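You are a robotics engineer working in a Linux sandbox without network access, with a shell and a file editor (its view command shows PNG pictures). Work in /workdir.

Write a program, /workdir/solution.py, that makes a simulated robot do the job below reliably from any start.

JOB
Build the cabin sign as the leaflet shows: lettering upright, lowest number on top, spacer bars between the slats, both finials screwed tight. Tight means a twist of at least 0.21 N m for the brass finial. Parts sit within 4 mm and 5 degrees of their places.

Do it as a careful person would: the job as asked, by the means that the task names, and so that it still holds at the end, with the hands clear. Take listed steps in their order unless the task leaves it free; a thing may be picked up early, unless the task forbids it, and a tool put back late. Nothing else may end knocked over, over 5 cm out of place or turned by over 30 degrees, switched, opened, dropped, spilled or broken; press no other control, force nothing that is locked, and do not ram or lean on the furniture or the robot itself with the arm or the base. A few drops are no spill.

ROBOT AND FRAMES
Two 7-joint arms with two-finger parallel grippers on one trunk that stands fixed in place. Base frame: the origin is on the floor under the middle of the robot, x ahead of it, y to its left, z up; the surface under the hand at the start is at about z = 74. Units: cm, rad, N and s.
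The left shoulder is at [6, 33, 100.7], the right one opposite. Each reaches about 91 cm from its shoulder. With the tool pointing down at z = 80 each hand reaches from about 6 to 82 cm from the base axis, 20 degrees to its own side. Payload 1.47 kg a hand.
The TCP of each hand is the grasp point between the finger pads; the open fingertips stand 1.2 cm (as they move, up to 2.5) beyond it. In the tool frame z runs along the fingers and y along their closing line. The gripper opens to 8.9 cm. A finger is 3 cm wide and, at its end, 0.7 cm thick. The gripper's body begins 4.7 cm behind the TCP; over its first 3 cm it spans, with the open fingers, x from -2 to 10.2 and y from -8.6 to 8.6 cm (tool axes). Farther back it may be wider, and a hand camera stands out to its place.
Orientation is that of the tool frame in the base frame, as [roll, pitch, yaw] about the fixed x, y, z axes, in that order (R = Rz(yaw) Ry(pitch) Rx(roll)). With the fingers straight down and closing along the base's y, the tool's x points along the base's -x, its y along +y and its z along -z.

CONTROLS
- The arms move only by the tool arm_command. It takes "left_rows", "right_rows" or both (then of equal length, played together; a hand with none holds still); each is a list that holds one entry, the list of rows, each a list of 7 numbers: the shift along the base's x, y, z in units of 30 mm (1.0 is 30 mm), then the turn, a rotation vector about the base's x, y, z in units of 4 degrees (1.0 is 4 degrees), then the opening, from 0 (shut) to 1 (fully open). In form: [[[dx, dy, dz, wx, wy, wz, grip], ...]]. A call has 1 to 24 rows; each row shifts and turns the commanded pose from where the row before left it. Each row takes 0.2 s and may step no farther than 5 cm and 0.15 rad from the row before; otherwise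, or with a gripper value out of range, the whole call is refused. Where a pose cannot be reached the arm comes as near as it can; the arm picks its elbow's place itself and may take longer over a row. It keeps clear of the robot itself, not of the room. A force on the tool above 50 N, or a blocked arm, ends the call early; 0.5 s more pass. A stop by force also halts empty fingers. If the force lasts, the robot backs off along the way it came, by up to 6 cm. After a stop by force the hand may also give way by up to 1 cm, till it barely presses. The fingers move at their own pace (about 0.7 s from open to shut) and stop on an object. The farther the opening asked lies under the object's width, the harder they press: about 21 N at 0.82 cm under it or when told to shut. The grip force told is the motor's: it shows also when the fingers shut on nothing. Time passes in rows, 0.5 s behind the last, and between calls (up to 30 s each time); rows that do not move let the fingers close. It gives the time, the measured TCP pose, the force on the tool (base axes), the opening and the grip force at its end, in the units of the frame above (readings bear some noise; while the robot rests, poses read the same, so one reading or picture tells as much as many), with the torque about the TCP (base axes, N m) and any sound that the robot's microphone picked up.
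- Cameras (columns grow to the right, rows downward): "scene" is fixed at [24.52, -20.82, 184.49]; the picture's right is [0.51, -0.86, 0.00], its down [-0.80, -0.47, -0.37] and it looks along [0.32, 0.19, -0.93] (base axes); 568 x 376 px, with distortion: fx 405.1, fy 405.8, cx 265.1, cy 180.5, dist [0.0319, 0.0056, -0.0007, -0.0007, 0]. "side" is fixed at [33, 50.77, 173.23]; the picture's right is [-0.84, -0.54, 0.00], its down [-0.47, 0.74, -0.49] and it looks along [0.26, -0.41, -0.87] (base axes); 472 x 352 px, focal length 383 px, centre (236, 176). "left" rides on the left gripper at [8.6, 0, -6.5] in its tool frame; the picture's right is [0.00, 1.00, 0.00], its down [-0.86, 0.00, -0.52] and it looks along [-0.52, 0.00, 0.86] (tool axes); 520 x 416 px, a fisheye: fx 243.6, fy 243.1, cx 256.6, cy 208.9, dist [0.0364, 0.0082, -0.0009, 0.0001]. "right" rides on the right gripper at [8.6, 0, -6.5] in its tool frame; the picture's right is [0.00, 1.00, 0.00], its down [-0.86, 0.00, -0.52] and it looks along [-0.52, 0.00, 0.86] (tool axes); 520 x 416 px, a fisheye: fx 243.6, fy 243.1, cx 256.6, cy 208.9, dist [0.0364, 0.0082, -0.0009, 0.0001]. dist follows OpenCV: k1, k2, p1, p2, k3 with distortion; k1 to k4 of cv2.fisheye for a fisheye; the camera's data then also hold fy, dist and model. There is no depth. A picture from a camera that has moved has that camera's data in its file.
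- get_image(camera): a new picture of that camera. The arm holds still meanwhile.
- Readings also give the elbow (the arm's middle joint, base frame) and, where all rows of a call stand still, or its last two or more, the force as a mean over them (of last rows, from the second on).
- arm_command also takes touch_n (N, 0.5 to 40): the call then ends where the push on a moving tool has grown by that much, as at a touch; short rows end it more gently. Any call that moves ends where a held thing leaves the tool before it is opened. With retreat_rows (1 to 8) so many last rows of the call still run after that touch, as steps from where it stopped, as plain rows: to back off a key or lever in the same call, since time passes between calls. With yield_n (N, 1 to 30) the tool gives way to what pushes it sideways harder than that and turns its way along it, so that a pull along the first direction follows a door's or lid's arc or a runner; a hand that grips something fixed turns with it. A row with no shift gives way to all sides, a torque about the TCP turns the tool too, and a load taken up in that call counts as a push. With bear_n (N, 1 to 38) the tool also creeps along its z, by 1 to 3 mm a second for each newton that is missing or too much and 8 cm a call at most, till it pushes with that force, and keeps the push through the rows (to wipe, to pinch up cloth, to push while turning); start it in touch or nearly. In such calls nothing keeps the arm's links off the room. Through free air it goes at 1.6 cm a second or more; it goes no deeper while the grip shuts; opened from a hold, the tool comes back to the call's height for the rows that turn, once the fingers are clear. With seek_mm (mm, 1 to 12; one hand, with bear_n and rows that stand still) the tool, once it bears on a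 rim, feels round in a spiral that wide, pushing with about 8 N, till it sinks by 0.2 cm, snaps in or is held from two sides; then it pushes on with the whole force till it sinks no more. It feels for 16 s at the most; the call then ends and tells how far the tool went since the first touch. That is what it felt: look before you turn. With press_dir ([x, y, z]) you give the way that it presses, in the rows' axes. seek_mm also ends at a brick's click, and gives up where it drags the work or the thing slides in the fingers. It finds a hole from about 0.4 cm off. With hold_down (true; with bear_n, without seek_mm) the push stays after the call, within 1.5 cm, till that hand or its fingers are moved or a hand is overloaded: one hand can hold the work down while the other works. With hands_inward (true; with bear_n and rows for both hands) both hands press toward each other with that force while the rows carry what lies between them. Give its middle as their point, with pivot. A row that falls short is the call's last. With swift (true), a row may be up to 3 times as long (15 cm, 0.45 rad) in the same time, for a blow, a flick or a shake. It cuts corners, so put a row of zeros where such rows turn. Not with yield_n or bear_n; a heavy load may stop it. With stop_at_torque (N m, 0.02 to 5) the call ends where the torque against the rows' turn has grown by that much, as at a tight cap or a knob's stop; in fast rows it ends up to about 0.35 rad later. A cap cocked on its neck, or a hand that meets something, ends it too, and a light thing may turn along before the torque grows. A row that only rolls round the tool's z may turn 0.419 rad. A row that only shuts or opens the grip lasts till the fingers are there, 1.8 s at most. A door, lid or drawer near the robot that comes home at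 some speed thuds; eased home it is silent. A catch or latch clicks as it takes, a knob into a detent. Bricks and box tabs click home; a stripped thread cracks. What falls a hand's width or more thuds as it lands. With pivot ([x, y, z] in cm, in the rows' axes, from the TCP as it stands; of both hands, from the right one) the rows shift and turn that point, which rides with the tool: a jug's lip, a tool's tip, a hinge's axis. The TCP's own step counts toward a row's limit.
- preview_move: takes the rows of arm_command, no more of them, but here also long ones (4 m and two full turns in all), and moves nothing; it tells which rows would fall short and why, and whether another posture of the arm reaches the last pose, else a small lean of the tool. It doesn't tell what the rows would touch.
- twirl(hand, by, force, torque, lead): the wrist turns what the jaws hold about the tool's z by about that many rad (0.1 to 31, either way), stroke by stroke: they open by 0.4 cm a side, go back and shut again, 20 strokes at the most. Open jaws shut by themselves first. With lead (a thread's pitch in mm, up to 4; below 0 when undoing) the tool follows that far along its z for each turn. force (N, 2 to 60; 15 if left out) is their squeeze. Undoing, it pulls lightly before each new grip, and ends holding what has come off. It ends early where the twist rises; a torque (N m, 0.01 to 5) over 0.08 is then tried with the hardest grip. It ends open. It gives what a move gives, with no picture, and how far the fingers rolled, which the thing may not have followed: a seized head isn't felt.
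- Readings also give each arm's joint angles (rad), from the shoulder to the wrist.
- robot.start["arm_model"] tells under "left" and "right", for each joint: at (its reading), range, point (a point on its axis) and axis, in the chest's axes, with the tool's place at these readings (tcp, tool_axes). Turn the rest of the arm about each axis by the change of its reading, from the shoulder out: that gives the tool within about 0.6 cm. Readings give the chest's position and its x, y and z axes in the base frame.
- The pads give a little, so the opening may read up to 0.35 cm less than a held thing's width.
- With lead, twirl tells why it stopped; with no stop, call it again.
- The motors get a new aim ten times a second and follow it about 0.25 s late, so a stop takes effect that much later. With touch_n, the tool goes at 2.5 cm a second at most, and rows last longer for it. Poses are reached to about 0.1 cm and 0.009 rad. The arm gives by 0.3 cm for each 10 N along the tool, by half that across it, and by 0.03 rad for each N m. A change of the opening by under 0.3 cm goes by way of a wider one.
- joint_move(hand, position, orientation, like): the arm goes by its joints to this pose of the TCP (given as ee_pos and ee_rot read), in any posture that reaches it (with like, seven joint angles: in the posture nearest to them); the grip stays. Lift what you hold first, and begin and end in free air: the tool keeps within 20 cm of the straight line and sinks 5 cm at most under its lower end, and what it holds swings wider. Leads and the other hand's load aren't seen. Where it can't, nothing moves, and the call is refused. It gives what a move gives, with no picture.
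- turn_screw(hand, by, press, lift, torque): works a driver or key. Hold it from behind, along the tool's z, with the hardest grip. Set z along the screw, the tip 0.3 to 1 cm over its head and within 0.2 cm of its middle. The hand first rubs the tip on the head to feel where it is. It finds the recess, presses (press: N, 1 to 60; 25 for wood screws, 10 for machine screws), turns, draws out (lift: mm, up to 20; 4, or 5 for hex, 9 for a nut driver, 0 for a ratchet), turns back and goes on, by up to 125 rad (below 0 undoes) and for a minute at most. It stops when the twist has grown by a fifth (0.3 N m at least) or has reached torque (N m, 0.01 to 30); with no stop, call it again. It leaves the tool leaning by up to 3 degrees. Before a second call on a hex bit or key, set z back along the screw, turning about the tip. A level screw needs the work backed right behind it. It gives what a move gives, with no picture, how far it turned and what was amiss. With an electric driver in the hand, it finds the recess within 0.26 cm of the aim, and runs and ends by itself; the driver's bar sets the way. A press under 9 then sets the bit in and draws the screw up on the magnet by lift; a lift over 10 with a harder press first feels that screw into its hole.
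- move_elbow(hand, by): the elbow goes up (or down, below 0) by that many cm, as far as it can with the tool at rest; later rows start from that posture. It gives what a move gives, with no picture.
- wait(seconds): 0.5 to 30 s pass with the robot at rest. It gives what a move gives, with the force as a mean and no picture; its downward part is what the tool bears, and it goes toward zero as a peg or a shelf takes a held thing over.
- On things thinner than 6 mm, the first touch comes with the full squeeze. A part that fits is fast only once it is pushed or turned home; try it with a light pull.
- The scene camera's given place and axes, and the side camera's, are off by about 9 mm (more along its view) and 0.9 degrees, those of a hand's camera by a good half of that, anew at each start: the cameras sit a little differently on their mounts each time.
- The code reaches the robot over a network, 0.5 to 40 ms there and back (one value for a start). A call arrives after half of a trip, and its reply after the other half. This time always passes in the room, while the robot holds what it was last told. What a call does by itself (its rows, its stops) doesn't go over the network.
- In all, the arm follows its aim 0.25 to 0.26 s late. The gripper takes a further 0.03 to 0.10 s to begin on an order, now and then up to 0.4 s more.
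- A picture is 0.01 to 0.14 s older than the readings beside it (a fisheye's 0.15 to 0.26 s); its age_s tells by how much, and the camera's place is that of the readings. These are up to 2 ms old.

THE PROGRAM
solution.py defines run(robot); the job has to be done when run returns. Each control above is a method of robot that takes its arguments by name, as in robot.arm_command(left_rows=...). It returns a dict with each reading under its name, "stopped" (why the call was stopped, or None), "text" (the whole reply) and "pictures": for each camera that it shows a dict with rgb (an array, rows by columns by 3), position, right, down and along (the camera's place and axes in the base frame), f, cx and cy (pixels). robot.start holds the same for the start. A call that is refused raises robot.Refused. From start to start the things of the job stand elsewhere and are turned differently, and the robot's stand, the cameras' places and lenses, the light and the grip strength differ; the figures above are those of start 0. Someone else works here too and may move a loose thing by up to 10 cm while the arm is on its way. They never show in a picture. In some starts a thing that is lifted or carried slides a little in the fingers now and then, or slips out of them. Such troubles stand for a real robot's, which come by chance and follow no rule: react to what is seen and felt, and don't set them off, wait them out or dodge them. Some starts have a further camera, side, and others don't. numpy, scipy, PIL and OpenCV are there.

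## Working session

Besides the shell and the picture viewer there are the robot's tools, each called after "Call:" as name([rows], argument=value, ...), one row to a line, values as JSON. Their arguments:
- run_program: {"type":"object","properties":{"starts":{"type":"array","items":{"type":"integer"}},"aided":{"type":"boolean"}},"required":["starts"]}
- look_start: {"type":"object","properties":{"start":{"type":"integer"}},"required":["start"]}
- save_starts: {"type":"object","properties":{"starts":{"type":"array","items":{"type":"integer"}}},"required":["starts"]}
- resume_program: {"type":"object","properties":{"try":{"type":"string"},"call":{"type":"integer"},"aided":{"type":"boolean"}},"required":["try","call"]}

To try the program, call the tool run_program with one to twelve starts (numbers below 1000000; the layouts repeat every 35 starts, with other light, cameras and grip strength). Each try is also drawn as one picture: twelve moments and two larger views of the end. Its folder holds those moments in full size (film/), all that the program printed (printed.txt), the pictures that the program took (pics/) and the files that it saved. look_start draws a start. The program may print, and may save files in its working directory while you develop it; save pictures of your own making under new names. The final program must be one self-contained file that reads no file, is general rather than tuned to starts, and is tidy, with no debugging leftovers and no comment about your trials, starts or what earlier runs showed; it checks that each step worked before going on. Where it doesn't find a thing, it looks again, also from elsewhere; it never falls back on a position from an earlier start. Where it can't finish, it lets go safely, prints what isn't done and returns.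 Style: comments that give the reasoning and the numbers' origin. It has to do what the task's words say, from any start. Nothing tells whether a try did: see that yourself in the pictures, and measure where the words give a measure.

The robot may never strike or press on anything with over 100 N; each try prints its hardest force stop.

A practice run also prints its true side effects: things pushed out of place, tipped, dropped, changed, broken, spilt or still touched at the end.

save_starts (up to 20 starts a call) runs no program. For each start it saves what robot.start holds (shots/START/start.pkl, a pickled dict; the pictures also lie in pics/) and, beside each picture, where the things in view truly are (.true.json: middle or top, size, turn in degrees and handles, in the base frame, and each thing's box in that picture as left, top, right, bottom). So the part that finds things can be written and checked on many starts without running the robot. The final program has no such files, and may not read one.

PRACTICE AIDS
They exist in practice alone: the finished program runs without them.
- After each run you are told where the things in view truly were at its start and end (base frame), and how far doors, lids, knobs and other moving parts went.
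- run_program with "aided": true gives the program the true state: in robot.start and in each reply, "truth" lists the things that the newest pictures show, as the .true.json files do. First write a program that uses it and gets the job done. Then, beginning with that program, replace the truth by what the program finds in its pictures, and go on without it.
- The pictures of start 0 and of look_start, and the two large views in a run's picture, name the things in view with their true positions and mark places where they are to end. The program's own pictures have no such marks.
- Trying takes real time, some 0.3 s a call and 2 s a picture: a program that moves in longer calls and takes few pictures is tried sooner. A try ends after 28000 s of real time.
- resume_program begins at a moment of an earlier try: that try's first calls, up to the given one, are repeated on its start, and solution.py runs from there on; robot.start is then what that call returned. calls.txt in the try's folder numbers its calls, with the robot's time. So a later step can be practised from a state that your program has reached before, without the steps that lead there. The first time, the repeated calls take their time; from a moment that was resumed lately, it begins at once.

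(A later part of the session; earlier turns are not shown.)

```bash
cd /workdir && cat src/a_geom.py src/b_kin.py src/c_shapes.py
```

```text
import collections
import contextlib
import functools
import heapq
import itertools
import operator

import cv2
import numpy as np
from scipy import ndimage
from scipy.spatial.transform import Rotation

# --------------------------------------------------------------------------------------
# Poses: 4 x 4 matrices, lengths in cm, angles in rad.
# --------------------------------------------------------------------------------------
X, Y, Z = np.eye(3)
DEG = np.pi / 180


def norm(v):
    return np.sqrt(np.einsum("...k,...k->...", v, v))


def unit(v):
    v = np.asarray(v, float)
    return v / np.maximum(norm(v), 1e-12)[..., None]


def wrap(angle, period=2 * np.pi):
    return (angle + period / 2) % period - period / 2


def rot(vector):
    return Rotation.from_rotvec(vector).as_matrix()


def rotvec(matrix):
    return Rotation.from_matrix(matrix).as_rotvec()


def pose(point=(0, 0, 0), turn=np.eye(3)):
    T = np.eye(4)
    T[:3, :3], T[:3, 3] = turn, point
    return T


def small_move(step):
    """The pose for a shift and a rotation vector in one array."""
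    return pose(step[:3], rot(step[3:]))


def inv(T):
    return pose(-T[:3, :3].T @ T[:3, 3], T[:3, :3].T)


def carry(T, points):
    """Points given in the frame T, in the frame that T is given in."""
    return np.asarray(points, float) @ T[:3, :3].T + T[:3, 3]


def shifted(T, by):
    return pose(T[:3, 3] + by, T[:3, :3])


def axes(z, x):
    """The rotation with this z axis whose x axis is nearest to x."""
    z = unit(z)
    x = unit(x - z * np.dot(x, z))
    return np.column_stack([x, np.cross(z, x), z])


def heading(angle):
    return np.array([np.cos(angle), np.sin(angle), 0.0])


def yaw_of(vector):
    return np.arctan2(vector[1], vector[0])


def apart(A, B):
    """Distance and angle between two poses."""
    return norm(A[:3, 3] - B[:3, 3]), norm(rotvec(A[:3, :3] @ B[:3, :3].T))


def between(A, B, share):
    turn = rot(share * rotvec(B[:3, :3] @ A[:3, :3].T)) @ A[:3, :3]
    return pose(A[:3, 3] + share * (B[:3, 3] - A[:3, 3]), turn)


def skew(v):
    """Cross-product matrices of an array of vectors."""
    return np.cross(np.eye(3), np.asarray(v)[..., None, :])


# --------------------------------------------------------------------------------------
# Kinematics of one arm, from robot.start["arm_model"].
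# --------------------------------------------------------------------------------------
class Chain:
    def __init__(self, model, chest):
        self.at = np.array(model["at"])
        self.low, self.high = np.array(model["range"]).T
        self.points = carry(chest, model["point"])
        self.axes = unit(np.array(model["axis"]) @ chest[:3, :3].T)
        self.tool = chest @ pose(model["tcp"], rot(rotvec(np.array(model["tool_axes"]).T)))
        self.shoulder = self.points[0]
        self.cross = skew(self.axes)
        self.hand = np.sign(self.axes[6] @ self.tool[:3, 2])  # the two wrists count oppositely

    def forward(self, q):
        """For N postures: the tool poses, and a point on each joint's axis and that axis."""
        change = np.atleast_2d(q) - self.at
        n = len(change)
        R, t = np.tile(np.eye(3), (n, 1, 1)), np.zeros((n, 3))
        points, ways = np.empty((n, 7, 3)), np.empty((n, 7, 3))
        for j, K in enumerate(self.cross):
            points[:, j], ways[:, j] = R @ self.points[j] + t, R @ self.axes[j]
            a = change[:, j, None, None]
            R = R @ (np.eye(3) + np.sin(a) * K + (1 - np.cos(a)) * (K @ K))
            t = points[:, j] - R @ self.points[j]
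        T = np.tile(np.eye(4), (n, 1, 1))
        T[:, :3, :3], T[:, :3, 3] = R @ self.tool[:3, :3], R @ self.tool[:3, 3] + t
        return T, points, ways

    def solve(self, goals, seeds=None):
        """Postures for N tool poses, and which of them reach their pose.

        Joint 3 stays as in the seed (0 by default: elbow on top), which leaves six joints
        for damped Newton steps. Seeded postures are not wrapped, so that they stay on the
        seed's side of the joints' ends."""
        goals = np.reshape(goals, (-1, 4, 4))
        if seeds is None:
            q = np.tile([0.0, 0.2, 0.0, 1.6, 0.0, 1.3, 0.0], (len(goals), 1))
            wrist = goals[:, :3, 3] - 25.0 * goals[:, :3, 2] - self.shoulder
            q[:, 0] = np.arctan2(wrist[:, 1], wrist[:, 0]) * np.sign(self.axes[0, 2])
            T, _, ways = self.forward(q)
            x, wanted = T[:, :3, 0], goals[:, :3, 0]
            q[:, 6] = np.arctan2((np.cross(x, wanted) * ways[:, 6]).sum(1), (x * wanted).sum(1))
        else:
            q = np.array(np.broadcast_to(seeds, (len(goals), 7)))
        lever = 25.0  # cm that weigh as much as a radian: about the length of the hand
        miss = np.full(len(q), np.inf)
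        for _ in range(24):
            busy = miss > 0.005
            if not busy.any():
                break
            T, points, ways = self.forward(q[busy])
            turn = rotvec(goals[busy, :3, :3] @ T[:, :3, :3].transpose(0, 2, 1))
            error = np.hstack([goals[busy, :3, 3] - T[:, :3, 3], lever * turn])
            J = np.concatenate([np.cross(ways, T[:, None, :3, 3] - points), lever * ways], 2)
            J[:, 2] = 0
            miss[busy] = norm(error)
            damping = (0.05 + 0.5 * miss[busy])[:, None, None] * np.eye(7)
            step = np.linalg.solve(J @ J.transpose(0, 2, 1) + damping, J @ error[..., None])
            q[busy] += step[..., 0] / np.maximum(1, np.abs(step).max(1) / 0.6)
        if seeds is None:
            q[:, ::2] = wrap(q[:, ::2])
        return q, miss < 0.05

    def turn_ahead(self, q):
        """How far the wrist can still turn clockwise, per posture."""
        return (self.high[6] - self.low[6]) / 2 - self.hand * (q[..., 6] - (self.high[6] + self.low[6]) / 2)

    def room(self, q):
        """The least distance of any joint from its ends, per posture."""
        return np.minimum(q - self.low, self.high - q).min(-1)


# --------------------------------------------------------------------------------------
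# The kit. Outer sizes are the kit's; joints and fittings were measured in close pictures.
# --------------------------------------------------------------------------------------
TABLE_Z = 74.0
PLINTH = np.array([34.0, 11.0, 3.6])
SPAN = 13.0  # from the plinth's middle to each mortise, and so to each of the rail's holes
MORTISE = 2.3
POST_WIDTH, POST_HEIGHT = 3.4, 18.2
TENON_WIDTH, TENON_LENGTH = 2.0, 2.2
STUD_RADIUS, STUD_LENGTH = 0.3, 2.2
GROOVE_WIDTH, GROOVE_DEPTH = 1.4, 1.0
SLAT = np.array([24.3, 1.2, 3.6])
SPACER = np.array([24.3, 1.2, 1.2])
RAIL = np.array([31.0, 4.2, 1.2])
RAIL_HOLE_RADIUS = 0.4
BALL_RADIUS, BALL_HEIGHT, FOOT_RADIUS = 1.45, 2.75, 1.27  # of the finial
BOARD = np.array([33.0, 19.0, 0.8])
# Each slat's number and name, and where the name ends. Read from the slat's middle, the number
# runs from -9.3 to -6.25 cm on all of them, and the name begins at -5.4 cm.
SLATS = {"blue": ("18", "WILLOW", 9.1), "red": ("16", "ROWAN", 6.9),
         "black": ("14", "BIRCH", 5.1), "green": ("12", "ALDER", 5.9)}
NUMBER_FROM, NUMBER_TO, NAME_FROM = -9.3, -6.25, -5.4
CORNERS = np.array(list(itertools.product((-1, 1), repeat=3)), float)


class Shape:
    """Boxes (for hiding and colliding) and edges (for fitting to pictures) of one thing."""

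    def __init__(self, colour):
        self.colour = colour
        self.boxes, self.samples, self.rods, self.balls = [], [], [], []

    @property
    def half(self):
        return self.boxes[0][1]

    @property
    def long_axis(self):
        return X if self.half[0] > self.half[2] else Z

    def edge(self, a, b, one, other):
        """A straight edge between the faces with these two outward normals."""
        a, b = np.array(a, float), np.array(b, float)
        count = max(3, int(norm(b - a) / (0.8 if norm(b - a) > 6 else 0.25)))
        for share in np.linspace(0, 1, count + 2)[1:-1]:
            self.samples.append((a + share * (b - a), unit(b - a), one, other))

    def prism(self, outline, bottom, top):
        """The edges of a prism along z. Its outline runs anticlockwise, a hole's clockwise."""
        points = np.array([[x, y, 0.0] for x, y in outline])
        sides = unit(np.cross(np.roll(points, -1, 0) - points, Z))
        for k, (a, b) in enumerate(zip(points, np.roll(points, -1, 0))):
            self.edge(a + top * Z, b + top * Z, sides[k], Z)
            self.edge(a + bottom * Z, b + bottom * Z, sides[k], -Z)
            if np.cross(sides[k - 1], sides[k])[2] > 0.5:
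                self.edge(a + bottom * Z, a + top * Z, sides[k - 1], sides[k])

    def block(self, middle, size, colour=None, edges=True):
        middle, half = np.array(middle, float), np.array(size, float) / 2
        self.boxes.append((middle, half, colour or self.colour))
        if edges:
            self.prism(rectangle(middle, half), middle[2] - half[2], middle[2] + half[2])
        return self

    def ring(self, middle, radius, face, hole):
        for angle in np.arange(16) * np.pi / 8:
            out = heading(angle)
            self.samples.append((middle + radius * out, np.cross(Z, out), face,
                                 -out if hole else out))

    def outline(self, eye):
        """The edge points that face an eye at this place in the shape's frame: their
        places, their edges' directions, and the ways out of the solid."""
        self.samples = np.reshape(self.samples, (-1, 4, 3))
        point, along, one, other = self.samples.transpose(1, 0, 2)
        sight = unit(eye - point)
        a, b = (one * sight).sum(1), (other * sight).sum(1)
        keep = np.maximum(a, b) > 0.02
        groups = [(point[keep], along[keep], unit(one + other)[keep])]
        for middle, radius in self.rods:
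            out = unit(np.cross(Z, eye - middle)) * [[1], [-1]]
            groups.append((middle + radius * out, np.array([Z, Z]), out))
        for middle, radius in self.balls:
            frame = axes(eye - middle, np.array([0.3, 0.5, 0.1]))
            out = np.array([heading(a) for a in np.arange(32) * np.pi / 16]) @ frame.T
            sine = min(radius / norm(eye - middle), 0.9)
            rim = middle + radius * (np.sqrt(1 - sine ** 2) * out + sine * frame[:, 2])
            groups.append((rim, np.cross(frame[:, 2], out), out))
        return [np.concatenate(column) for column in zip(*groups)]


def rectangle(middle, half):
    return [(middle[0] + i * half[0], middle[1] + j * half[1])
            for i, j in ((1, 1), (-1, 1), (-1, -1), (1, -1))]


def plinth_shape():
    shape = Shape("wood").block((0, 0, 0), PLINTH)
    for end in (-SPAN, SPAN):
        hole = rectangle((end, 0), (MORTISE / 2, MORTISE / 2))
        shape.prism(hole[::-1], -PLINTH[2] / 2, PLINTH[2] / 2)
    return shape


def post_shape():
    """Origin in the middle of the body, z towards the stud, x out of the groove."""
    w, h, g = POST_WIDTH / 2, POST_HEIGHT / 2, GROOVE_WIDTH / 2
    shape = Shape("wood").block((0, 0, 0), (2 * w, 2 * w, 2 * h), edges=False)
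    floor = w - GROOVE_DEPTH
    shape.prism(rectangle((0, 0), (w, w)) + [(w, -g), (floor, -g), (floor, g), (w, g)], -h, h)
    shape.block((0, 0, -h - TENON_LENGTH / 2), (TENON_WIDTH, TENON_WIDTH, TENON_LENGTH))
    shape.block((0, 0, h + STUD_LENGTH / 2), (0.42, 0.42, STUD_LENGTH), "steel", edges=False)
    shape.rods = [((h + z) * Z, STUD_RADIUS) for z in np.linspace(0.3, STUD_LENGTH - 0.3, 6)]
    return shape


def rail_shape():
    shape = Shape("wood").block((0, 0, 0), RAIL)
    for end, side in itertools.product((-SPAN, SPAN), (-1, 1)):
        shape.ring(end * X + side * RAIL[2] / 2 * Z, RAIL_HOLE_RADIUS, side * Z, hole=True)
    return shape


def finial_shape():
    """Origin in the middle of the ball, the threaded foot, 1 cm high, towards -z."""
    shape = Shape("brass").block((0, 0, 0), (1.65, 1.65, 1.65), edges=False)
    shape.block((0, 0, 0.5 - BALL_HEIGHT), (1.7, 1.7, 1.0), edges=False)
    shape.balls = [(np.zeros(3), BALL_RADIUS)]
    shape.rods = [((z - BALL_HEIGHT) * Z, FOOT_RADIUS) for z in (0.2, 0.5, 0.8)]
    shape.ring(-BALL_HEIGHT * Z, FOOT_RADIUS, -Z, hole=False)
    return shape


def stud_shape():
    """The end of a post's stud that stands out of the rail, origin at its tip."""
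    shape = Shape("steel").block((0, 0, -0.5), (0.4, 0.4, 0.9), edges=False)
    shape.rods = [(-z * Z, STUD_RADIUS) for z in np.linspace(0.1, 0.65, 8)]
    return shape


def slat_board_shape():
    """x towards the block with the two sockets, which is the end far from the robot."""
    shape = Shape("board").block((0, 0, 0), BOARD)
    shape.block((13.2, 0, 1.5), (4.6, 17.0, 2.2), "pine")
    return shape


def spacer_board_shape():
    shape = Shape("board").block((0, 0, 0), BOARD)
    for x in (-11.0, 4.2):
        shape.block((x, 0.5, 0.8), (0.9, 17.0, 0.8), "pine")
    return shape


SHAPES = {"plinth": plinth_shape(), "post": post_shape(), "rail": rail_shape(),
          "finial": finial_shape(), "stud": stud_shape(),
          "spacer": Shape("cream").block((0, 0, 0), SPACER),
          "slat board": slat_board_shape(), "spacer board": spacer_board_shape(),
          **{colour: Shape(colour).block((0, 0, 0), SLAT)
             for colour in SLATS}}


class Boxes:
    """Boxes in the base frame, each a pose and its half sizes."""

    def __init__(self, boxes):
        poses = np.reshape([T for T, _ in boxes], (-1, 4, 4))
        self.half = np.reshape([half for _, half in boxes], (-1, 1, 3))
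        self.turn = poses[:, :3, :3]
        self.middle = poses[:, None, :3, 3]

    def distance(self, points):
        """Signed distance from each point to the nearest box."""
        beyond = np.abs((points - self.middle) @ self.turn) - self.half
        outside = np.maximum(beyond, 0)
        distance = np.sqrt(np.einsum("bpk,bpk->bp", outside, outside))
        inside = np.maximum(np.maximum(beyond[..., 0], beyond[..., 1]), beyond[..., 2])
        return (distance + np.minimum(inside, 0)).min(0, initial=99.0)

    def meet(self, eye, ways):
        """How many times its way each ray from the eye goes before it meets a box (slab test)."""
        nearest = np.full(len(ways), 1e3)
        for turn, middle, half in zip(self.turn, self.middle, self.half):
            slowness = 1 / (turn.T @ ways.T + 1e-12)
            mid, spread = ((middle - eye) @ turn).T * slowness, half.T * np.abs(slowness)
            enter, leave = (mid - spread).max(0), (mid + spread).min(0)
            np.minimum(nearest, enter, out=nearest, where=(enter < leave) & (leave > 0))
        return nearest


def box_between(low, high):
    low, high = np.array(low, float), np.array(high, float)
    return pose((low + high) / 2), np.abs(high - low) / 2


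def skin(box, step):
    """Points all over a box's surface, at most this far apart."""
    T, half = box
    ticks = [np.linspace(-1, 1, int(np.ceil(2 * h / step)) + 1) for h in half]
    grid = np.array(list(itertools.product(*ticks)))
    return carry(T, grid[np.abs(grid).max(1) == 1] * half)


@functools.lru_cache(None)
def skin_of(kind, step):
    return np.vstack([skin((pose(middle), half), step) for middle, half, _ in SHAPES[kind].boxes])


class Thing:
    """A part or a board, and where it is believed to be: in the base frame, or in the tool
    frame of the arm that holds it."""

    def __init__(self, kind, T, level=False):
        self.kind, self.shape = kind, SHAPES[kind]
        self.local, self.holder = T, None
        self.level = level  # it rests level on the table or on another level thing
        self.sure = False  # it has been seen well enough to plan a hold on it
        self.built = False  # it sits in its place in the sign

    def __str__(self):
        return f"slat {SLATS[self.kind][0]}" if self.kind in SLATS else self.kind

    @property
    def T(self):
        return self.holder.tool @ self.local if self.holder else self.local

    def move(self, step):
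        self.local = self.local @ small_move(step)

    def pass_to(self, holder):
        self.local = inv(holder.tool) @ self.T if holder else self.T
        if self.holder:
            self.holder.held = None
        if holder:
            holder.held = self
        self.holder, self.level = holder, False

    def boxes(self, T=None):
        T = self.T if T is None else T
        return [(T @ pose(middle), half) for middle, half, _ in self.shape.boxes]

    def skin(self, T=None, step=1.3):
        return carry(self.T if T is None else T, skin_of(self.kind, step))
```

```bash
cd /workdir && cat src/d_arm.py src/e_cell.py
```

```text
# --------------------------------------------------------------------------------------
# The hand's bulk, and one arm's plain moves.
# --------------------------------------------------------------------------------------
FULL_GAP = 8.9
FINGER_HALF_WIDTH = 1.5
TIP = 2.45  # fingertips beyond the TCP at openings up to 4 cm


class Trouble(Exception):
    """A step did not go as planned. Whoever catches this looks again and tries anew."""


class NoWay(Trouble):
    """No way to do a step was found. Nothing has been disturbed."""


@functools.lru_cache(None)
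def hand_boxes(gap):
    """The hand as boxes in the tool frame, the six boxes of the fingers first."""
    # The fingers ride on 5.5 cm links: tips 1.2 cm beyond the TCP when open, 2.5 at most.
    tip = np.sqrt(5.5 ** 2 - (3.55 - (FULL_GAP - gap) / 2) ** 2) - 3.0
    g, w = gap / 2, FINGER_HALF_WIDTH
    pieces = [((-w, g, tip - 1.8), (w, g + 0.75, tip)),
              ((-w, g, tip - 4.2), (w, g + 1.35, tip - 1.8)),
              ((-w, g, tip - 5.8), (w, g + 2.1, tip - 4.2)),
              ((-1.3, g + 0.5, tip - 9.8), (1.3, g + 4.3, tip - 5.8))]
    boxes = [box_between(np.multiply(a, (1, side, 1)), np.multiply(b, (1, side, 1)))
             for a, b in pieces for side in (1, -1)]
    camera = rot(-31 * DEG * Y)
    return boxes + [box_between((-2.4, -5.2, -7.0), (2.4, 5.2, -4.7)),
                    box_between((-3.2, -5.2, -10.0), (3.2, 5.2, -7.0)),
                    box_between((-3.8, -5.6, -19.0), (3.8, 5.6, -10.0)),
                    (pose((9.4, 0, -7.9), camera), np.array([1.6, 1.8, 1.5])),
                    (pose((5.8, 0, -10.6), camera), np.array([2.8, 0.7, 0.6]))]


@functools.lru_cache(None)
def hand_skin(gap):
    """Points on the hand, and the room that each needs: little for fingers, which work
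    close to things, more for the body, whose points lie farther apart."""
    groups = [skin(box, 1.0 if k < 6 else 2.2) for k, box in enumerate(hand_boxes(gap))]
    needs = [np.full(len(group), 0.0 if k < 6 else 0.5) for k, group in enumerate(groups)]
    return np.vstack(groups), np.concatenate(needs)


def tenth(value):
    return round(float(value), 1)


class Arm:
    # Radii that hold upper arm, the forearm's two stretches, wrist and flange, with their
    # joints' housings.
    LINK_RADII = np.array([8.5, 8.0, 7.0, 6.5, 5.0])

    def __init__(self, robot, side):
        self.robot, self.side = robot, side
        start = robot.start
        chest = pose(start["chest position"], rot(rotvec(np.array(start["chest axes"]).T)))
        self.chain = Chain(start["arm_model"][side], chest)
        self.bias = np.zeros(3)  # from the pose readings to where the hand camera puts the tool
        self.sightings = []
        self.read(start)
        self.aim = self.tool.copy()  # the commanded pose, from which rows count
        self.grip = 1.0
        self.held = None
        self.camera = Camera(start["pictures"][side])
        self.settled = True
        self.other = None

    def read(self, reply):
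        def value(name):
            return np.array(reply[f"{self.side}_{name}"], float)

        turn = Rotation.from_euler("xyz", value("ee_rot")).as_matrix()
        self.tool = pose(value("ee_pos") + self.bias, turn)
        self.q, self.gap = value("joint angles"), float(value("finger_gap"))
        self.force = value("mean force" if f"{self.side}_mean force" in reply else "contact_force")
        self.moment = value("moment")

    def locate(self, given):
        """Takes the tool's pose from the camera's, since things are measured against that.
        It differs from the plain reading by a constant in the tool's axes, where the mount is
        not as documented, and by one in the base's. Least squares tells the two apart."""
        tool, R = given @ inv(MOUNT), self.tool[:3, :3]
        self.sightings.append(np.c_[R, np.eye(3), tool[:3, 3] - self.tool[:3, 3] + self.bias,
                                    rotvec(tool[:3, :3] @ R.T)])
        rows = np.vstack([*self.sightings, 0.2 * np.eye(3, 8, 3)])
        mount = small_move(np.linalg.lstsq(rows[:, :6], rows[:, 6:], rcond=None)[0][:3].T.ravel())
        tool = self.camera.placed(given) @ inv(mount @ MOUNT)
        change = tool[:3, 3] - self.tool[:3, 3]
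        self.bias, self.aim, self.tool = self.bias + change, shifted(self.aim, change), tool

    def call(self, control, **arguments):
        try:
            reply = getattr(self.robot, control)(**arguments)
        except self.robot.Refused as refusal:
            raise NoWay(f"{control} was refused: {refusal}") from refusal
        self.read(reply)
        self.settled = control == "wait"
        return reply

    def skeleton(self, q):
        """For N postures: the tool poses and the six points that the links run between."""
        T, points, ways = self.chain.forward(q)
        elbow, wrist = points[:, 3], points[:, 4]
        bend = wrist + ways[:, 4] * ((elbow - wrist) * ways[:, 4]).sum(1)[:, None] * 0.7
        top, flange = (T[:, :3, 3] - back * T[:, :3, 2] for back in (25.0, 20.0))
        return T, np.stack([points[:, 0], elbow, bend, wrist, top, flange], 1)

    def boxes(self, q=None, gap=None):
        """Hand and links as boxes in the base frame, now or in another posture."""
        T, bones = self.skeleton(self.q if q is None else q)
        tool = self.tool if q is None else T[0]
        hand = hand_boxes(tenth(self.gap if gap is None else gap))
        boxes = [(tool @ B, half) for B, half in hand]
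        for a, b, r in zip(bones[0], bones[0, 1:], 0.9 * self.LINK_RADII):
            frame = axes(b - a, np.cross(b - a, Z) + 0.01 * tool[:3, 0])
            boxes.append((pose((a + b) / 2, frame), np.array([r, r, norm(b - a) / 2 + 0.7 * r])))
        return boxes

    def clearance(self, postures, obstacles, gap, load=None):
        """The least room around hand, load (points in the tool frame) and links, per posture."""
        points, needs = hand_skin(tenth(gap))
        if load is not None:
            points, needs = np.vstack([points, load]), np.r_[needs, np.zeros(len(load))]
        share = np.linspace(0.2, 1, 5)[:, None, None]
        needs = np.r_[needs, np.tile(self.LINK_RADII, 5)]
        room = []
        for T, bones in zip(*self.skeleton(postures)):
            links = (bones[:-1] + share * (bones[1:] - bones[:-1])).reshape(-1, 3)
            room.append((obstacles.distance(np.vstack([carry(T, points), links])) - needs).min())
        return np.array(room)

    def rows(self, steps, **options):
        """Plays steps of (shift, rotation vector), 24 to a call. Returns why it stopped."""
        rows = [[*map(float, shift / 3), *map(float, turn / (4 * DEG)), float(self.grip)]
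                for shift, turn in steps]
        for first in range(0, len(rows), 24):
            reply = self.call("arm_command", **{f"{self.side}_rows": [rows[first:first + 24]]},
                              **options)
            if reply["stopped"]:
                self.aim = self.tool.copy()
                self.feel_hold()
                return reply["stopped"]
        return None

    def line(self, goal, pace=3.0, rest=0, **options):
        """A straight move, pace cm to a row, then so many rows at rest. Returns why it
        stopped early, if it did."""
        shift, turn = goal[:3, 3] - self.aim[:3, 3], rotvec(goal[:3, :3] @ self.aim[:3, :3].T)
        count = int(np.ceil(max(norm(shift) / pace, norm(turn) / 0.13, 0.1)))
        still = (np.zeros(3), np.zeros(3))
        stopped = self.rows([(shift / count, turn / count)] * count + [still] * rest, **options)
        if not stopped:
            self.aim, self.settled = goal.copy(), rest >= 2
        elif "touch_n" in options:
            # After a touch the commanded pose stays on the line, level with the tool.
            way = unit(shift)
            self.aim = shifted(goal, way * np.dot(self.tool[:3, 3] - goal[:3, 3], way))
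        return stopped

    def glide(self, goal, pace=3.0, rest=0):
        """A straight move through free air, which has to arrive."""
        stopped = self.line(goal, pace, rest)
        distance, angle = apart(self.tool, goal)
        if stopped or distance > 0.8 or angle > 0.05:
            self.aim = self.tool.copy()
            raise Trouble(stopped or f"the {self.side} hand fell short of a pose")

    def correct(self, goal):
        """A small move in free air that counts from the measured pose, which takes out the
        millimetre or so by which the arm misses its aim."""
        self.aim = self.tool.copy()
        self.glide(goal, pace=1.0, rest=2)

    def roll(self, angle, step, **options):
        """Turns about the tool's z, clockwise as seen from the wrist. Returns why it stopped."""
        count = int(abs(angle) / step + 0.999) or 1
        stopped = self.rows([(np.zeros(3), self.aim[:3, 2] * angle / count)] * count, **options)
        self.aim = self.tool.copy()
        return stopped

    def weigh(self):
        """The downward force on the tool, to about 0.2 N."""
        self.call("wait", seconds=1.0)
        return -self.force[2]

    def feel_hold(self):
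        if self.held and self.gap < 0.5:  # the thinnest part keeps the fingers 0.85 cm apart
            raise Trouble(f"the {self.held} has slipped out of the fingers")

    def swing(self, q, goal):
        """Goes by the joints to the posture q, in which the tool has the pose goal. Returns
        whether the robot accepted that."""
        angles = Rotation.from_matrix(goal[:3, :3]).as_euler("xyz")
        try:
            reply = self.call("joint_move", hand=self.side, like=q.tolist(),
                              position=(goal[:3, 3] - self.bias).tolist(), orientation=angles.tolist())
        except NoWay:
            return False
        self.aim = self.tool.copy() if reply["stopped"] else goal.copy()
        self.feel_hold()
        if reply["stopped"]:
            raise Trouble(reply["stopped"])
        return True

    def fingers(self, gap):
        """Opens to this gap, or grips with full force at 0."""
        if abs(gap / FULL_GAP - self.grip) > 0.005:
            self.grip = float(np.clip(gap / FULL_GAP, 0, 1))
            self.line(self.aim)

    def settle(self):
        """Pictures are up to 0.26 s old, and the arm creeps on that long after a move."""
        if not self.settled:
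            self.call("wait", seconds=0.5)

    def load(self):
        return self.held.skin(self.held.local) if self.held else None


# --------------------------------------------------------------------------------------
# The work cell: what stands where, and how an arm gets about without touching it.
# --------------------------------------------------------------------------------------
# The bench's furniture in cm from the point midway between the two boards, a few cm larger
# than it measures, since the boards lie up to 2 cm off their usual spots.
TABLE_FRONT, TABLE_BACK, TABLE_HALF_WIDTH = -20.0, 58.0, 59.0
FURNITURE = [((TABLE_FRONT - 4, -63, TABLE_Z - 6), (62, 63, TABLE_Z)),  # table top
             ((31, -46, 104), (62, 14, 140)),  # wall shelf with its brackets and basket
             ((27, -75, 148), (62, 45, 190)),  # upper shelf
             ((57, -90, 60), (70, 90, 190)),  # wall
             ((-90, -100, 40), (12, -60, 190))]  # rack
# The plate that both arms stand on, and the pole between them, in the base frame.
ROBOT_BODY = [((-20, -48, 60), (15, 48, 76)), ((-12, -5, 74), (2, 5, 190))]


def pointing_down(point, yaw=0.0):
    return pose(point, axes(-Z, heading(yaw)))


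class Cell:
    def __init__(self, robot):
        self.robot = robot
        self.left, self.right = self.arms = [Arm(robot, "left"), Arm(robot, "right")]
        self.left.other, self.right.other = self.right, self.left
        self.things = []
        self.middle = None
        # Until the bench has been seen, keep above anything that may stand on it.
        self.room = [box_between(*ends) for ends in ROBOT_BODY]
        self.unseen = [box_between((18, -70, 60), (110, 75, TABLE_Z + 22.6))]

    def furnish(self, slat_board, spacer_board):
        """Places the furniture and the leaflet, once the boards' poses are known."""
        self.middle = (slat_board[:3, 3] + spacer_board[:3, 3]) / 2 * [1, 1, 0]
        del self.room[len(ROBOT_BODY):]
        self.room += [box_between(self.middle + low, self.middle + high) for low, high in FURNITURE]
        # The leaflet, 42 cm wide and 30 cm long, leans back by 29 degrees from a line 19 to
        # 22 cm behind the spacer board's middle.
        foot = pose(spacer_board[:3, 3] * [1, 1, 0] + [18.0, 0, TABLE_Z], rot(29 * DEG * Y))
        self.room.append((foot @ pose((4, 0, 14)), np.array([4, 24.5, 17.5])))

    def named(self, kind, built=None):
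        return [thing for thing in self.things if thing.kind == kind and built in (None, thing.built)]

    @property
    def plinth(self):
        return self.named("plinth")[0]

    @property
    def front(self):
        return self.middle[0] + TABLE_FRONT

    @property
    def loose(self):
        """The parts that lie about."""
        return [thing for thing in self.things
                if thing.kind not in HEAVY and not thing.built and not thing.holder]

    def sign_box(self, half_width):
        """The room above the plinth that the sign takes."""
        half = np.array([SPAN + POST_WIDTH / 2, half_width, (POST_HEIGHT + STUD_LENGTH) / 2])
        return self.plinth.T @ pose((PLINTH[2] / 2 + half[2]) * Z), half

    def besides(self, thing):
        return [other for other in self.things if other is not thing]

    def obstacles(self, without=(), extra=()):
        """Everything but the arms, the things in the hands and those named."""
        skip = [*without, self.left.held, self.right.held]
        boxes = [box for thing in self.things if thing not in skip for box in thing.boxes()]
        return Boxes(self.room + self.unseen + boxes + list(extra))

    @staticmethod
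    def bulk(arm):
        return arm.boxes() + (arm.held.boxes() if arm.held else [])

    @staticmethod
    def way_is_free(arm, a, b, obstacles):
        """Checks the straight way in joint space. It has to keep 2 cm off things, less only
        near an end that is closer than that itself."""
        # No joint moves any point of hand or load faster than these radii.
        travel = np.abs(b - a) @ [70, 70, 35, 55, 35, 40, 17]
        postures = np.linspace(a, b, int(travel / 4) + 3)
        load = arm.load()
        first, last = arm.clearance(postures[[0, -1]], obstacles, arm.gap, load)
        gone = np.linspace(0, travel, len(postures))
        needed = np.minimum(2.0, np.minimum(first + 0.04 * gone, last + 0.04 * gone[::-1]) - 0.3)
        order = sorted(range(1, len(postures) - 1), key=lambda k: (k % 8 != 4, k % 2))
        return all(arm.clearance(postures[k], obstacles, arm.gap, load)[0] >= needed[k]
                   for k in order)

    def route(self, arm, goal, obstacles):
        """Postures that lead to the posture goal: the shortest free path over a few raised
        and drawn-in versions of its ends (Dijkstra, checking edges only when they are due)."""
        nodes = [arm.q, goal]
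        for q in (arm.q, goal, (arm.q + goal) / 2):
            T = arm.chain.forward(q)[0][0]
            inward = unit((arm.chain.shoulder + 30 * X - T[:3, 3]) * [1, 1, 0])
            moves = [up * Z + back * inward
                     for up, back in ((7, 0), (15, 0), (26, 0), (8, 8), (18, 10), (28, 16), (5, 20))]
            moves += [-10 * T[:3, 2], 12 * inward - 10 * T[:3, 2], 4 * Z - 14 * X]
            raised, good = arm.chain.solve([shifted(T, move) for move in moves], q)
            nodes += list(raised[good & (arm.chain.room(raised) > 0.03)])
            nodes.append(np.array([wrap(q[0] + q[2]) / 2, -0.5, 0, 1.9, 0, 1.7, q[6]]))
        roomy = arm.clearance(np.array(nodes), obstacles, arm.gap, arm.load()) > 2.0
        roomy[:2] = True
        # A load is kept over the table if that can be done.
        overboard = arm.chain.forward(nodes)[0][:, 0, 3] < (self.front + 8 if arm.held else -99)
        queue, done = [(0.0, [0])], set()
        while queue:
            cost, path = heapq.heappop(queue)
            here = path[-1]
            if here in done or (here and not self.way_is_free(arm, nodes[path[-2]], nodes[here],
                                                               obstacles)):
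                continue
            if here == 1:
                return [nodes[k] for k in path[1:]]
            done.add(here)
            for k in np.flatnonzero(roomy):
                step = 1 + norm(nodes[k] - nodes[here]) + 5 * overboard[k]
                heapq.heappush(queue, (cost + step, path + [k]))
        return None

    def travel(self, arm, goal, q, sweep=()):
        """Takes the tool to the pose goal in the posture q. The other arm is parked first if
        it is in the way of that, or of the postures in sweep that are to follow."""
        other = Boxes(self.bulk(arm.other))
        crowded = arm.clearance(np.array([q, *sweep]), other, arm.gap, arm.load()).min() < 1.5
        path = None if crowded else self.route(arm, q, self.obstacles(extra=self.bulk(arm.other)))
        if path is None and not arm.other.held:
            self.park(arm.other)
            path = self.route(arm, q, self.obstacles(extra=self.bulk(arm.other)))
        if path is None:
            raise NoWay(f"no free way for the {arm.side} arm")
        self.follow(arm, path, goal)

    @staticmethod
    def follow(arm, path, goal):
        """joint_move refuses ways that stray 20 cm from the straight line or sag 5 cm, so
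        legs that come near that are halved, and so are long legs that it refuses anyway."""
        path = list(path)
        while path:
            tools = arm.chain.forward(np.linspace(arm.q, path[0], 9))[0]
            points = tools[:, :3, 3]
            strays = norm(points - np.linspace(points[0], points[-1], 9)).max()
            sags = min(points[0, 2], points[-1, 2]) - points[:, 2].min()
            if strays < 14 and sags < 3 and arm.swing(path[0], tools[-1] if path[1:] else goal):
                path.pop(0)
            elif norm(path[0] - arm.q) > 0.3:
                path.insert(0, (arm.q + path[0]) / 2)
            else:
                raise NoWay(f"the {arm.side} arm cannot go the way that was planned")

    def park(self, arm):
        """Draws a hand back to its own side, high above the table."""
        obstacles = self.obstacles(extra=self.bulk(arm.other))
        side = np.sign(arm.chain.shoulder[1])
        for x, y in ((30, 48), (30, 42), (28, 36), (26, 31)):
            goal = pointing_down((x, side * y, 114))
            q = arm.chain.solve(goal)[0][0]
            if arm.clearance(q, obstacles, FULL_GAP, arm.load())[0] > 3:
                if apart(arm.tool, goal)[0] < 1:
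                    return
                path = self.route(arm, q, obstacles)
                if path:
                    return self.follow(arm, path, goal)
        raise NoWay(f"the {arm.side} arm cannot draw back")
```

```bash
cd /workdir && cat src/f_view.py src/g_fit.py
```

```text
# --------------------------------------------------------------------------------------
# The hand cameras and their pictures.
# --------------------------------------------------------------------------------------
MOUNT = pose((8.6, 0, -6.5), rot(-31.15 * DEG * Y) @ rot(90 * DEG * Z))  # as documented
# A pixel's warmth (R - B), hue (R - 2G + B) and brightness, on a logarithmic scale and less
# those of the grey table, hardly depend on the light or the camera. Each material is a mixture
# of normal distributions fitted to its pixels: share, means, deviations, correlations.
TONES = np.array([[1, 0, -1], [1, -2, 1], [1 / 3, 1 / 3, 1 / 3]], np.float32)
MATERIALS = [
    ("table", 0.03, (-0.038, -0.007, -0.192), (0.082, 0.016, 0.279), (0.56, -0.89, -0.51)),
    ("table", 0.05, (0.034, 0.003, -0.492), (0.032, 0.016, 0.212), (0.11, -0.54, 0.01)),
    ("table", 0.93, (-0.004, -0.001, -0.005), (0.018, 0.011, 0.089), (0.07, -0.11, -0.04)),
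    ("wood", 0.15, (0.465, 0.027, -0.788), (0.194, 0.034, 0.341), (-0.33, -0.62, -0.06)),
    ("wood", 0.64, (0.660, -0.011, -0.399), (0.098, 0.038, 0.133), (-0.88, -0.56, 0.46)),
    ("wood", 0.22, (0.371, 0.057, -0.155), (0.121, 0.019, 0.193), (-0.42, -0.78, 0.28)),
    ("board", 0.23, (0.273, 0.010, -0.999), (0.146, 0.036, 0.513), (-0.01, -0.82, -0.12)),
    ("board", 0.77, (0.349, 0.005, -0.694), (0.055, 0.023, 0.209), (-0.40, 0.06, -0.11)),
    ("pine", 1.00, (0.511, -0.093, -0.274), (0.090, 0.037, 0.300), (-0.75, -0.23, -0.12)),
    ("cream", 0.15, (0.204, -0.064, -0.304), (0.066, 0.034, 0.187), (-0.60, -0.58, 0.55)),
    ("cream", 0.85, (0.109, -0.036, 0.199), (0.060, 0.029, 0.110), (-0.71, 0.02, -0.15)),
    ("brass", 1.00, (1.142, -0.608, -0.798), (0.230, 0.132, 0.386), (-0.90, -0.82, 0.57)),
    ("red", 0.10, (0.896, 0.527, -1.599), (0.190, 0.192, 0.354), (0.77, 0.21, -0.10)),
    ("red", 0.90, (0.997, 0.759, -0.737), (0.257, 0.235, 0.216), (0.92, -0.82, -0.69)),
    ("green", 0.57, (0.054, -0.500, -0.973), (0.148, 0.212, 0.319), (0.63, -0.19, 0.51)),
    ("green", 0.43, (-0.218, -0.793, -0.792), (0.063, 0.114, 0.105), (0.86, 0.23, 0.44)),
    ("blue", 0.34, (-0.370, 0.112, -0.756), (0.166, 0.057, 0.430), (-0.42, 0.20, -0.32)),
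    ("blue", 0.66, (-0.830, 0.065, -0.706), (0.145, 0.057, 0.236), (0.83, 0.32, 0.56)),
    ("black", 0.32, (0.052, 0.016, -1.463), (0.109, 0.056, 0.217), (-0.51, 0.53, -0.52)),
    ("black", 0.68, (0.035, -0.013, -1.151), (0.043, 0.029, 0.216), (-0.12, -0.06, 0.38)),
]


def blur(image, pixels):
    return cv2.GaussianBlur(image, (0, 0), pixels)


def sample(image, uv):
    """The image's values at an array of pixel positions, 0 outside it."""
    flat = np.asarray(uv, np.float32).reshape(-1, 2)
    rows = np.resize(flat, (len(flat) // 512 + 1, 512, 2))  # remap takes no very long rows
    values = cv2.remap(image, rows, None, cv2.INTER_LINEAR)
    return values.reshape(-1, *image.shape[2:])[:len(flat)].reshape(uv.shape[:-1] + image.shape[2:])


class Camera:
    """A fisheye lens, and how far the camera really sits from its given place."""
    COARSE = 2  # pixels from one ray to the next, for maps that need no detail

    def __init__(self, picture):
        self.size = picture["rgb"].shape[1::-1]
        self.focal = np.array([picture["f"], picture["fy"]])
        self.centre = np.array([picture["cx"], picture["cy"]]) - 0.5  # pixel centres are whole
        self.dist = picture["dist"]
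        self.fix = np.eye(4)  # the error of its mount, in its own frame
        self.offset = np.eye(4)  # the error of its arm's footing, along and about the base's axes
        grid = np.dstack(np.meshgrid(*(np.arange(0.5, n, self.COARSE) for n in self.size)))
        plane, angles = (grid - self.centre) / self.focal, np.linspace(0, 1.5, 300)
        angle = np.interp(norm(plane), self.bent(angles), angles)
        self.rays = np.dstack([unit(plane) * np.sin(angle)[..., None], np.cos(angle)])
        # Beyond 60 degrees from its axis the lens shows black.
        self.lit = (angle < 1.04) & (grid > 2).all(2) & (grid < np.subtract(self.size, 3)).all(2)

    def move(self, step):
        self.fix, self.offset = self.fix @ small_move(step[:6]), self.offset @ small_move(step[6:])

    def placed(self, given):
        return pose(given[:3, 3] + self.offset[:3, 3], self.offset[:3, :3] @ given[:3, :3])

    def bent(self, angle):
        k, square = self.dist, angle * angle
        return angle * (1 + square * (k[0] + square * (k[1] + square * (k[2] + square * k[3]))))

    def pixels(self, points):
        radius = np.sqrt(points[..., 0] ** 2 + points[..., 1] ** 2) + 1e-9
        scale = self.bent(np.minimum(np.arctan2(radius, points[..., 2]), 1.5)) / radius
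        return points[..., :2] * scale[..., None] * self.focal + self.centre


class View:
    """A picture from one arm's camera, with where both hands were at that moment."""

    def __init__(self, arm, picture):
        self.camera = arm.camera
        turn = np.column_stack([picture["right"], picture["down"], picture["along"]])
        self.given = pose(picture["position"], rot(rotvec(turn)))
        self.nudge = np.eye(4)  # what is left of the camera's errors at this place
        arm.locate(self.given)
        self.tools = {hand: hand.tool for hand in (arm, arm.other)}
        self.image = blur(picture["rgb"].astype(np.float32), 0.6)
        # How far each ray gets before it meets the robot. The first nine boxes of a hand are
        # all that its own camera sees of it.
        parts = [(T, half + 0.25) for T, half in arm.boxes()[:9] + arm.other.boxes()]
        depth = np.where(self.camera.lit, self.depth(Boxes(parts)), 0)
        self.free = ndimage.minimum_filter(depth, 3).astype(np.float32)
        self.brightness = np.log(self.image.mean(2) + 12)
        self.chance = self.materials()

    @property
    def T(self):
        return self.camera.placed(self.given) @ self.camera.fix @ self.nudge

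    def move(self, step):
        self.nudge = self.nudge @ small_move(step)

    @property
    def eye(self):
        return self.T[:3, 3]

    def depth(self, boxes):
        rays = self.camera.rays
        return boxes.meet(self.eye, rays.reshape(-1, 3) @ self.T[:3, :3].T).reshape(rays.shape[:2])

    def tones(self):
        """Warmth, hue and brightness of each pixel against those of the table near it."""
        tones = np.log(self.image + 12) @ TONES.T  # 12 grey levels drown the grain in the dark
        rays = self.camera.rays @ self.T[:3, :3].T
        spot = self.eye + rays * (TABLE_Z - self.eye[2]) / np.minimum(rays[..., 2:], -0.01)
        few = cv2.resize(tones, self.free.shape[::-1])
        grey = (norm(few[..., :2]) < 0.24) & (few[..., 2] > np.log(50)) & (self.free > 200)
        table = grey & (np.abs(spot[..., 0] - 62) < 30) & (np.abs(spot[..., 1]) < 56)
        chosen = next(mask for mask in (table, grey, self.camera.lit) if mask.sum() > 500)
        usual = np.median(few[chosen], 0)
        off = few - usual
        # Paper, floor and deep shadows would mislead; daylight shifts the warmth, not the hue.
        plain = table & (np.abs(off) < [0.13, 0.03, 0.7]).all(2)
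        sums = cv2.resize(np.dstack([off * plain[..., None], plain]), None, fx=1 / 4, fy=1 / 4,
                          interpolation=cv2.INTER_AREA)
        sums = blur(sums, 4)
        return tones - usual - cv2.resize(sums[..., :3] / (sums[..., 3:] + 0.01), self.camera.size)

    def materials(self):
        """For each material, a map of the chance that a pixel shows it."""
        tones = self.tones()
        density = collections.defaultdict(float)
        for name, share, mean, deviation, (a, b, c) in MATERIALS:
            root = np.diag(deviation) @ np.linalg.cholesky([[1, a, b], [a, 1, c], [b, c, 1]])
            off = cv2.transform(tones, np.linalg.solve(root, np.c_[np.eye(3), np.negative(mean)]))
            square = np.minimum(np.einsum("ijk,ijk->ij", off, off), 60)
            density[name] += np.float32(share / np.linalg.det(root)) * np.exp(-square / 2)
        total = sum(density.values()) + 0.5  # the remainder: none of these
        steel = np.clip((0.55 - tones[..., 0]) / 0.45, 0, 1)  # it only has to be told from wood
        return {"steel": steel, **{name: value / total for name, value in density.items()}}

    def project(self, points):
        return self.camera.pixels(carry(inv(self.T), points))

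    def sees(self, points):
        """Where points are in the picture, and which are in it and not behind the robot."""
        uv = self.project(points)
        return uv, sample(self.free, uv / Camera.COARSE) > norm(points - self.eye)

    def place_of(self, thing):
        return self.tools[thing.holder] @ thing.local if thing.holder else thing.local

    def boxes(self, things, grown=0.0):
        return Boxes([(T, half + grown) for thing in things
                      for T, half in thing.boxes(self.place_of(thing))])


# --------------------------------------------------------------------------------------
# Fitting known shapes to the edges in several pictures at once.
# --------------------------------------------------------------------------------------
class Trace:
    """The edges that one thing should show in one picture."""

    def __init__(self, view, thing, known):
        self.view, self.thing = view, thing
        if thing.kind == "stud":  # it is part of a post, which must not seem to hide it
            known = [other for other in known if other.kind != "post"]
        T, known = view.place_of(thing), dict.fromkeys([thing, *known])
        points, along, out = thing.shape.outline(carry(inv(T), view.eye))
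        uv, shown = view.sees(carry(T, points))
        run = (view.project(carry(T, points + 0.01 * along)) - uv) / 0.01
        shown &= norm(run) > 2  # pixels to the cm; less means that the edge is seen end on
        sights = carry(T, points + 0.05 * out) - view.eye
        shown[shown] = view.boxes(known).meet(view.eye, sights[shown]) > 1
        self.points, out, self.uv, self.run = points[shown], out[shown], uv[shown], unit(run[shown])
        across = self.run[:, ::-1] * [1, -1]
        beside = carry(T, self.points + 0.3 * out)
        self.across = across * np.sign(((view.project(beside) - self.uv) * across).sum(1))[:, None]
        # From close by, edges are blurred and every error looms larger, so all lengths in the
        # picture count in units of this many pixels.
        self.zoom = np.hypot(1, 16 / norm(sights[shown]))[:, None]
        self.under = (out @ T[2, :3] < -0.4) & (thing.holder is None)
        self.at_end = np.abs(out @ thing.shape.long_axis) > 0.5
        # The rim: where the thing's own colour should end.
        colour = thing.shape.colour
        alike = [other for other in known if other.shape.colour == colour]
        own = Boxes([(pose(middle), half) for middle, half, c in thing.shape.boxes if c == colour])
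        self.rim = view.boxes(alike).meet(view.eye, beside - view.eye) > 9
        self.rim &= (own.distance(self.points) < 0.01) | (thing.kind in ("finial", "stud"))

    def profile(self, image, steps):
        lines = self.uv[:, None] + np.asarray(steps)[:, None] * (self.zoom * self.across)[:, None]
        return sum(sample(image, lines + k * self.run[:, None]) for k in (-1, 0, 1)) / 3

    def agreement(self):
        """Per point, half for the thing's colour ending there and half for a crisp edge.
        Edges inside the rim have only their crispness to show."""
        chance = self.profile(self.view.chance[self.thing.shape.colour], (-3, -1.8, 2, 3.5))
        self.match(2)
        crisp = self.weight * np.exp(-norm((self.found - self.uv) / self.zoom) ** 2)
        ends = chance @ [0.5, 0.5, -0.5, -0.5]
        return np.where(self.rim, np.where(self.under, ends, (ends + crisp) / 2), 1.5 * np.minimum(crisp, 0.5))

    def match(self, reach):
        """Finds each point's edge within so many pixels across it: the steepest change of
        colour, preferably near, and on the rim preferably where the thing's colour ends."""
        steps = np.arange(-reach - 1, reach + 1.1, 0.5)
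        colours = self.profile(self.view.image, steps)
        slope = ndimage.gaussian_filter1d(norm(colours[:, 2:] - colours[:, :-2]), 0.8, axis=1)
        before, here, after, steps = slope[:, :-2], slope[:, 1:-1], slope[:, 2:], steps[2:-2]
        chance = self.view.chance[self.thing.shape.colour]
        ends = np.clip(self.profile(chance, steps - 2) - self.profile(chance, steps + 2), 0, 1)
        # Inner edges are too easily taken for wood grain until the pose is nearly right.
        trust = np.minimum(np.where(self.rim, 0.2, 0.5 if reach < 4 else 0.1)[:, None] + 1.2 * ends, 1)
        merit = (here > after) * (here >= before) * here * trust * np.exp(-(steps / reach) ** 2)
        best = np.arange(len(merit)), merit.argmax(1)
        a, b, c = before[best], here[best], after[best]
        offset = steps[best[1]] + np.clip((a - c) / np.minimum(a - 2 * b + c, -1e-6), -1, 1) / 4
        self.found = self.uv + offset[:, None] * self.zoom * self.across
        # Slopes under 2 grey levels a pixel are grain.
        self.weight = (merit[best] > 0) * np.clip((b - 2) / 10, 0, 1) * trust[best]
        # A lower edge is often lost in shade, and must not take the upper one's place then.
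        off = (self.found[:, None] - self.uv) / self.zoom
        taken = ((np.abs((off * self.run).sum(2)) < 8) & (np.abs(self.run @ self.run.T) > 0.95)
                 & (np.abs((off * self.across).sum(2)) < np.abs(offset)[:, None] + 0.7) & ~self.under)
        self.weight *= np.where(self.under, 0.5 * ~taken.any(1), 1)

    def equations(self):
        """The misses, and their slopes for small moves of the thing, the view and the camera."""
        view, across = self.view, self.across / self.zoom
        T = view.T
        M = inv(T) @ view.place_of(self.thing)
        seen = carry(M, self.points)
        uv = view.camera.pixels(seen + 1e-3 * np.eye(4, 3)[:, None])
        slope = ((uv[:3] - uv[3]) * across).sum(2).T / 1e-3
        own, shift, turn = slope @ M[:3, :3], -slope, -np.cross(seen, slope)
        return ((self.found - uv[3]) * across).sum(1), {
            self.thing: np.hstack([own, np.cross(self.points, own)]), view: np.hstack([shift, turn]),
            view.camera: np.hstack([shift, turn, shift @ T[:3, :3].T, turn @ T[:3, :3].T])}


def stiffness(thing):
    """How firmly a fit holds each of a thing's six freedoms at its value, in square pixels
    per square cm or rad. What rests level can only slide and turn on its support, and what is
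    held between the pads (to 0.03 cm and 0.005 rad). A round thing's turn doesn't show."""
    if thing.holder:
        pinched = np.abs(thing.local[1, :3]) > 0.7
        firm = np.r_[1 + 1e3 * pinched, 30 + 4e4 * ~pinched]
    else:
        upright = np.abs(thing.T[2, :3]) > 0.7
        firm = np.r_[1 + 1e5 * upright * thing.level, 30 + 1e7 * ~upright * thing.level]
    if thing.kind == "post" and thing.built:
        firm[3:] = 5e4, 5e4, 1e4  # it can lean and turn by 2 or 3 degrees in its mortise
    elif thing.built:
        firm[3] = 1e7  # grooves and studs leave a bar no room to roll
    if thing.kind in ("finial", "stud"):
        firm = np.r_[(10, 10, 40, 1e3, 1e3) if thing.holder else firm[:5], 1e7]
    return firm


def fit(things, views, known, reaches, calibrate=False, nudge=False):
    """Moves the things until their edges lie on those in the pictures (Gauss-Newton with
    Cauchy weights, matching anew for each reach). If asked, the cameras' errors are found
    too, or each view may give a little, so that things are measured against each other."""
    firmness = {thing: stiffness(thing) for thing in things}
    for view in views:
        if calibrate:  # mounts are off by about 0.5 cm and 0.01 rad, footings by a fifth of it
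            firmness[view.camera] = np.repeat([3, 1e4, 75, 2e5], 3)
        if nudge:  # 0.06 cm and 0.001 rad remain after that
            firmness[view] = np.repeat([300, 1e6], 3)
    ends = np.cumsum([len(values) for values in firmness.values()])
    slots = dict(zip(firmness, np.split(np.arange(ends[-1]), ends)))
    firm, moved = np.concatenate(list(firmness.values())), np.zeros(ends[-1])
    for reach in reaches:
        traces = [Trace(view, thing, known) for view in views for thing in things]
        traces = [trace for trace in traces if len(trace.uv)]
        for trace in traces:
            trace.match(reach)
        for tolerance in (reach / 2, reach / 3, reach / 4):
            H, b = np.diag(firm), -firm * moved
            for trace in traces:
                miss, slopes = trace.equations()
                weight = trace.weight / (1 + (miss / tolerance) ** 2)
                own = np.concatenate([slots[key] for key in slopes if key in slots])
                J = np.hstack([slopes[key] for key in slopes if key in slots])
                H[np.ix_(own, own)] += J.T @ (J * weight[:, None])
                b[own] += J.T @ (weight * miss)
            step = np.linalg.solve(H, b)
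            moved += step
            for key, own in slots.items():
                key.move(step[own])


def edge_marks(thing, views, known):
    """For a thing's edge points in view: their agreement, which of them are on its rim, and
    which at its ends."""
    traces = [Trace(view, thing, known) for view in views]
    return [np.concatenate(column)
            for column in zip(*((trace.agreement(), trace.rim, trace.at_end) for trace in traces))]


def support(thing, views, known):
    """From 0 to 1: how much of a thing's rim the pictures show where it is believed to be."""
    marks, rim, _ = edge_marks(thing, views, known)
    return marks[rim].sum() / (rim.sum() + 8)  # a handful of points prove nothing
```

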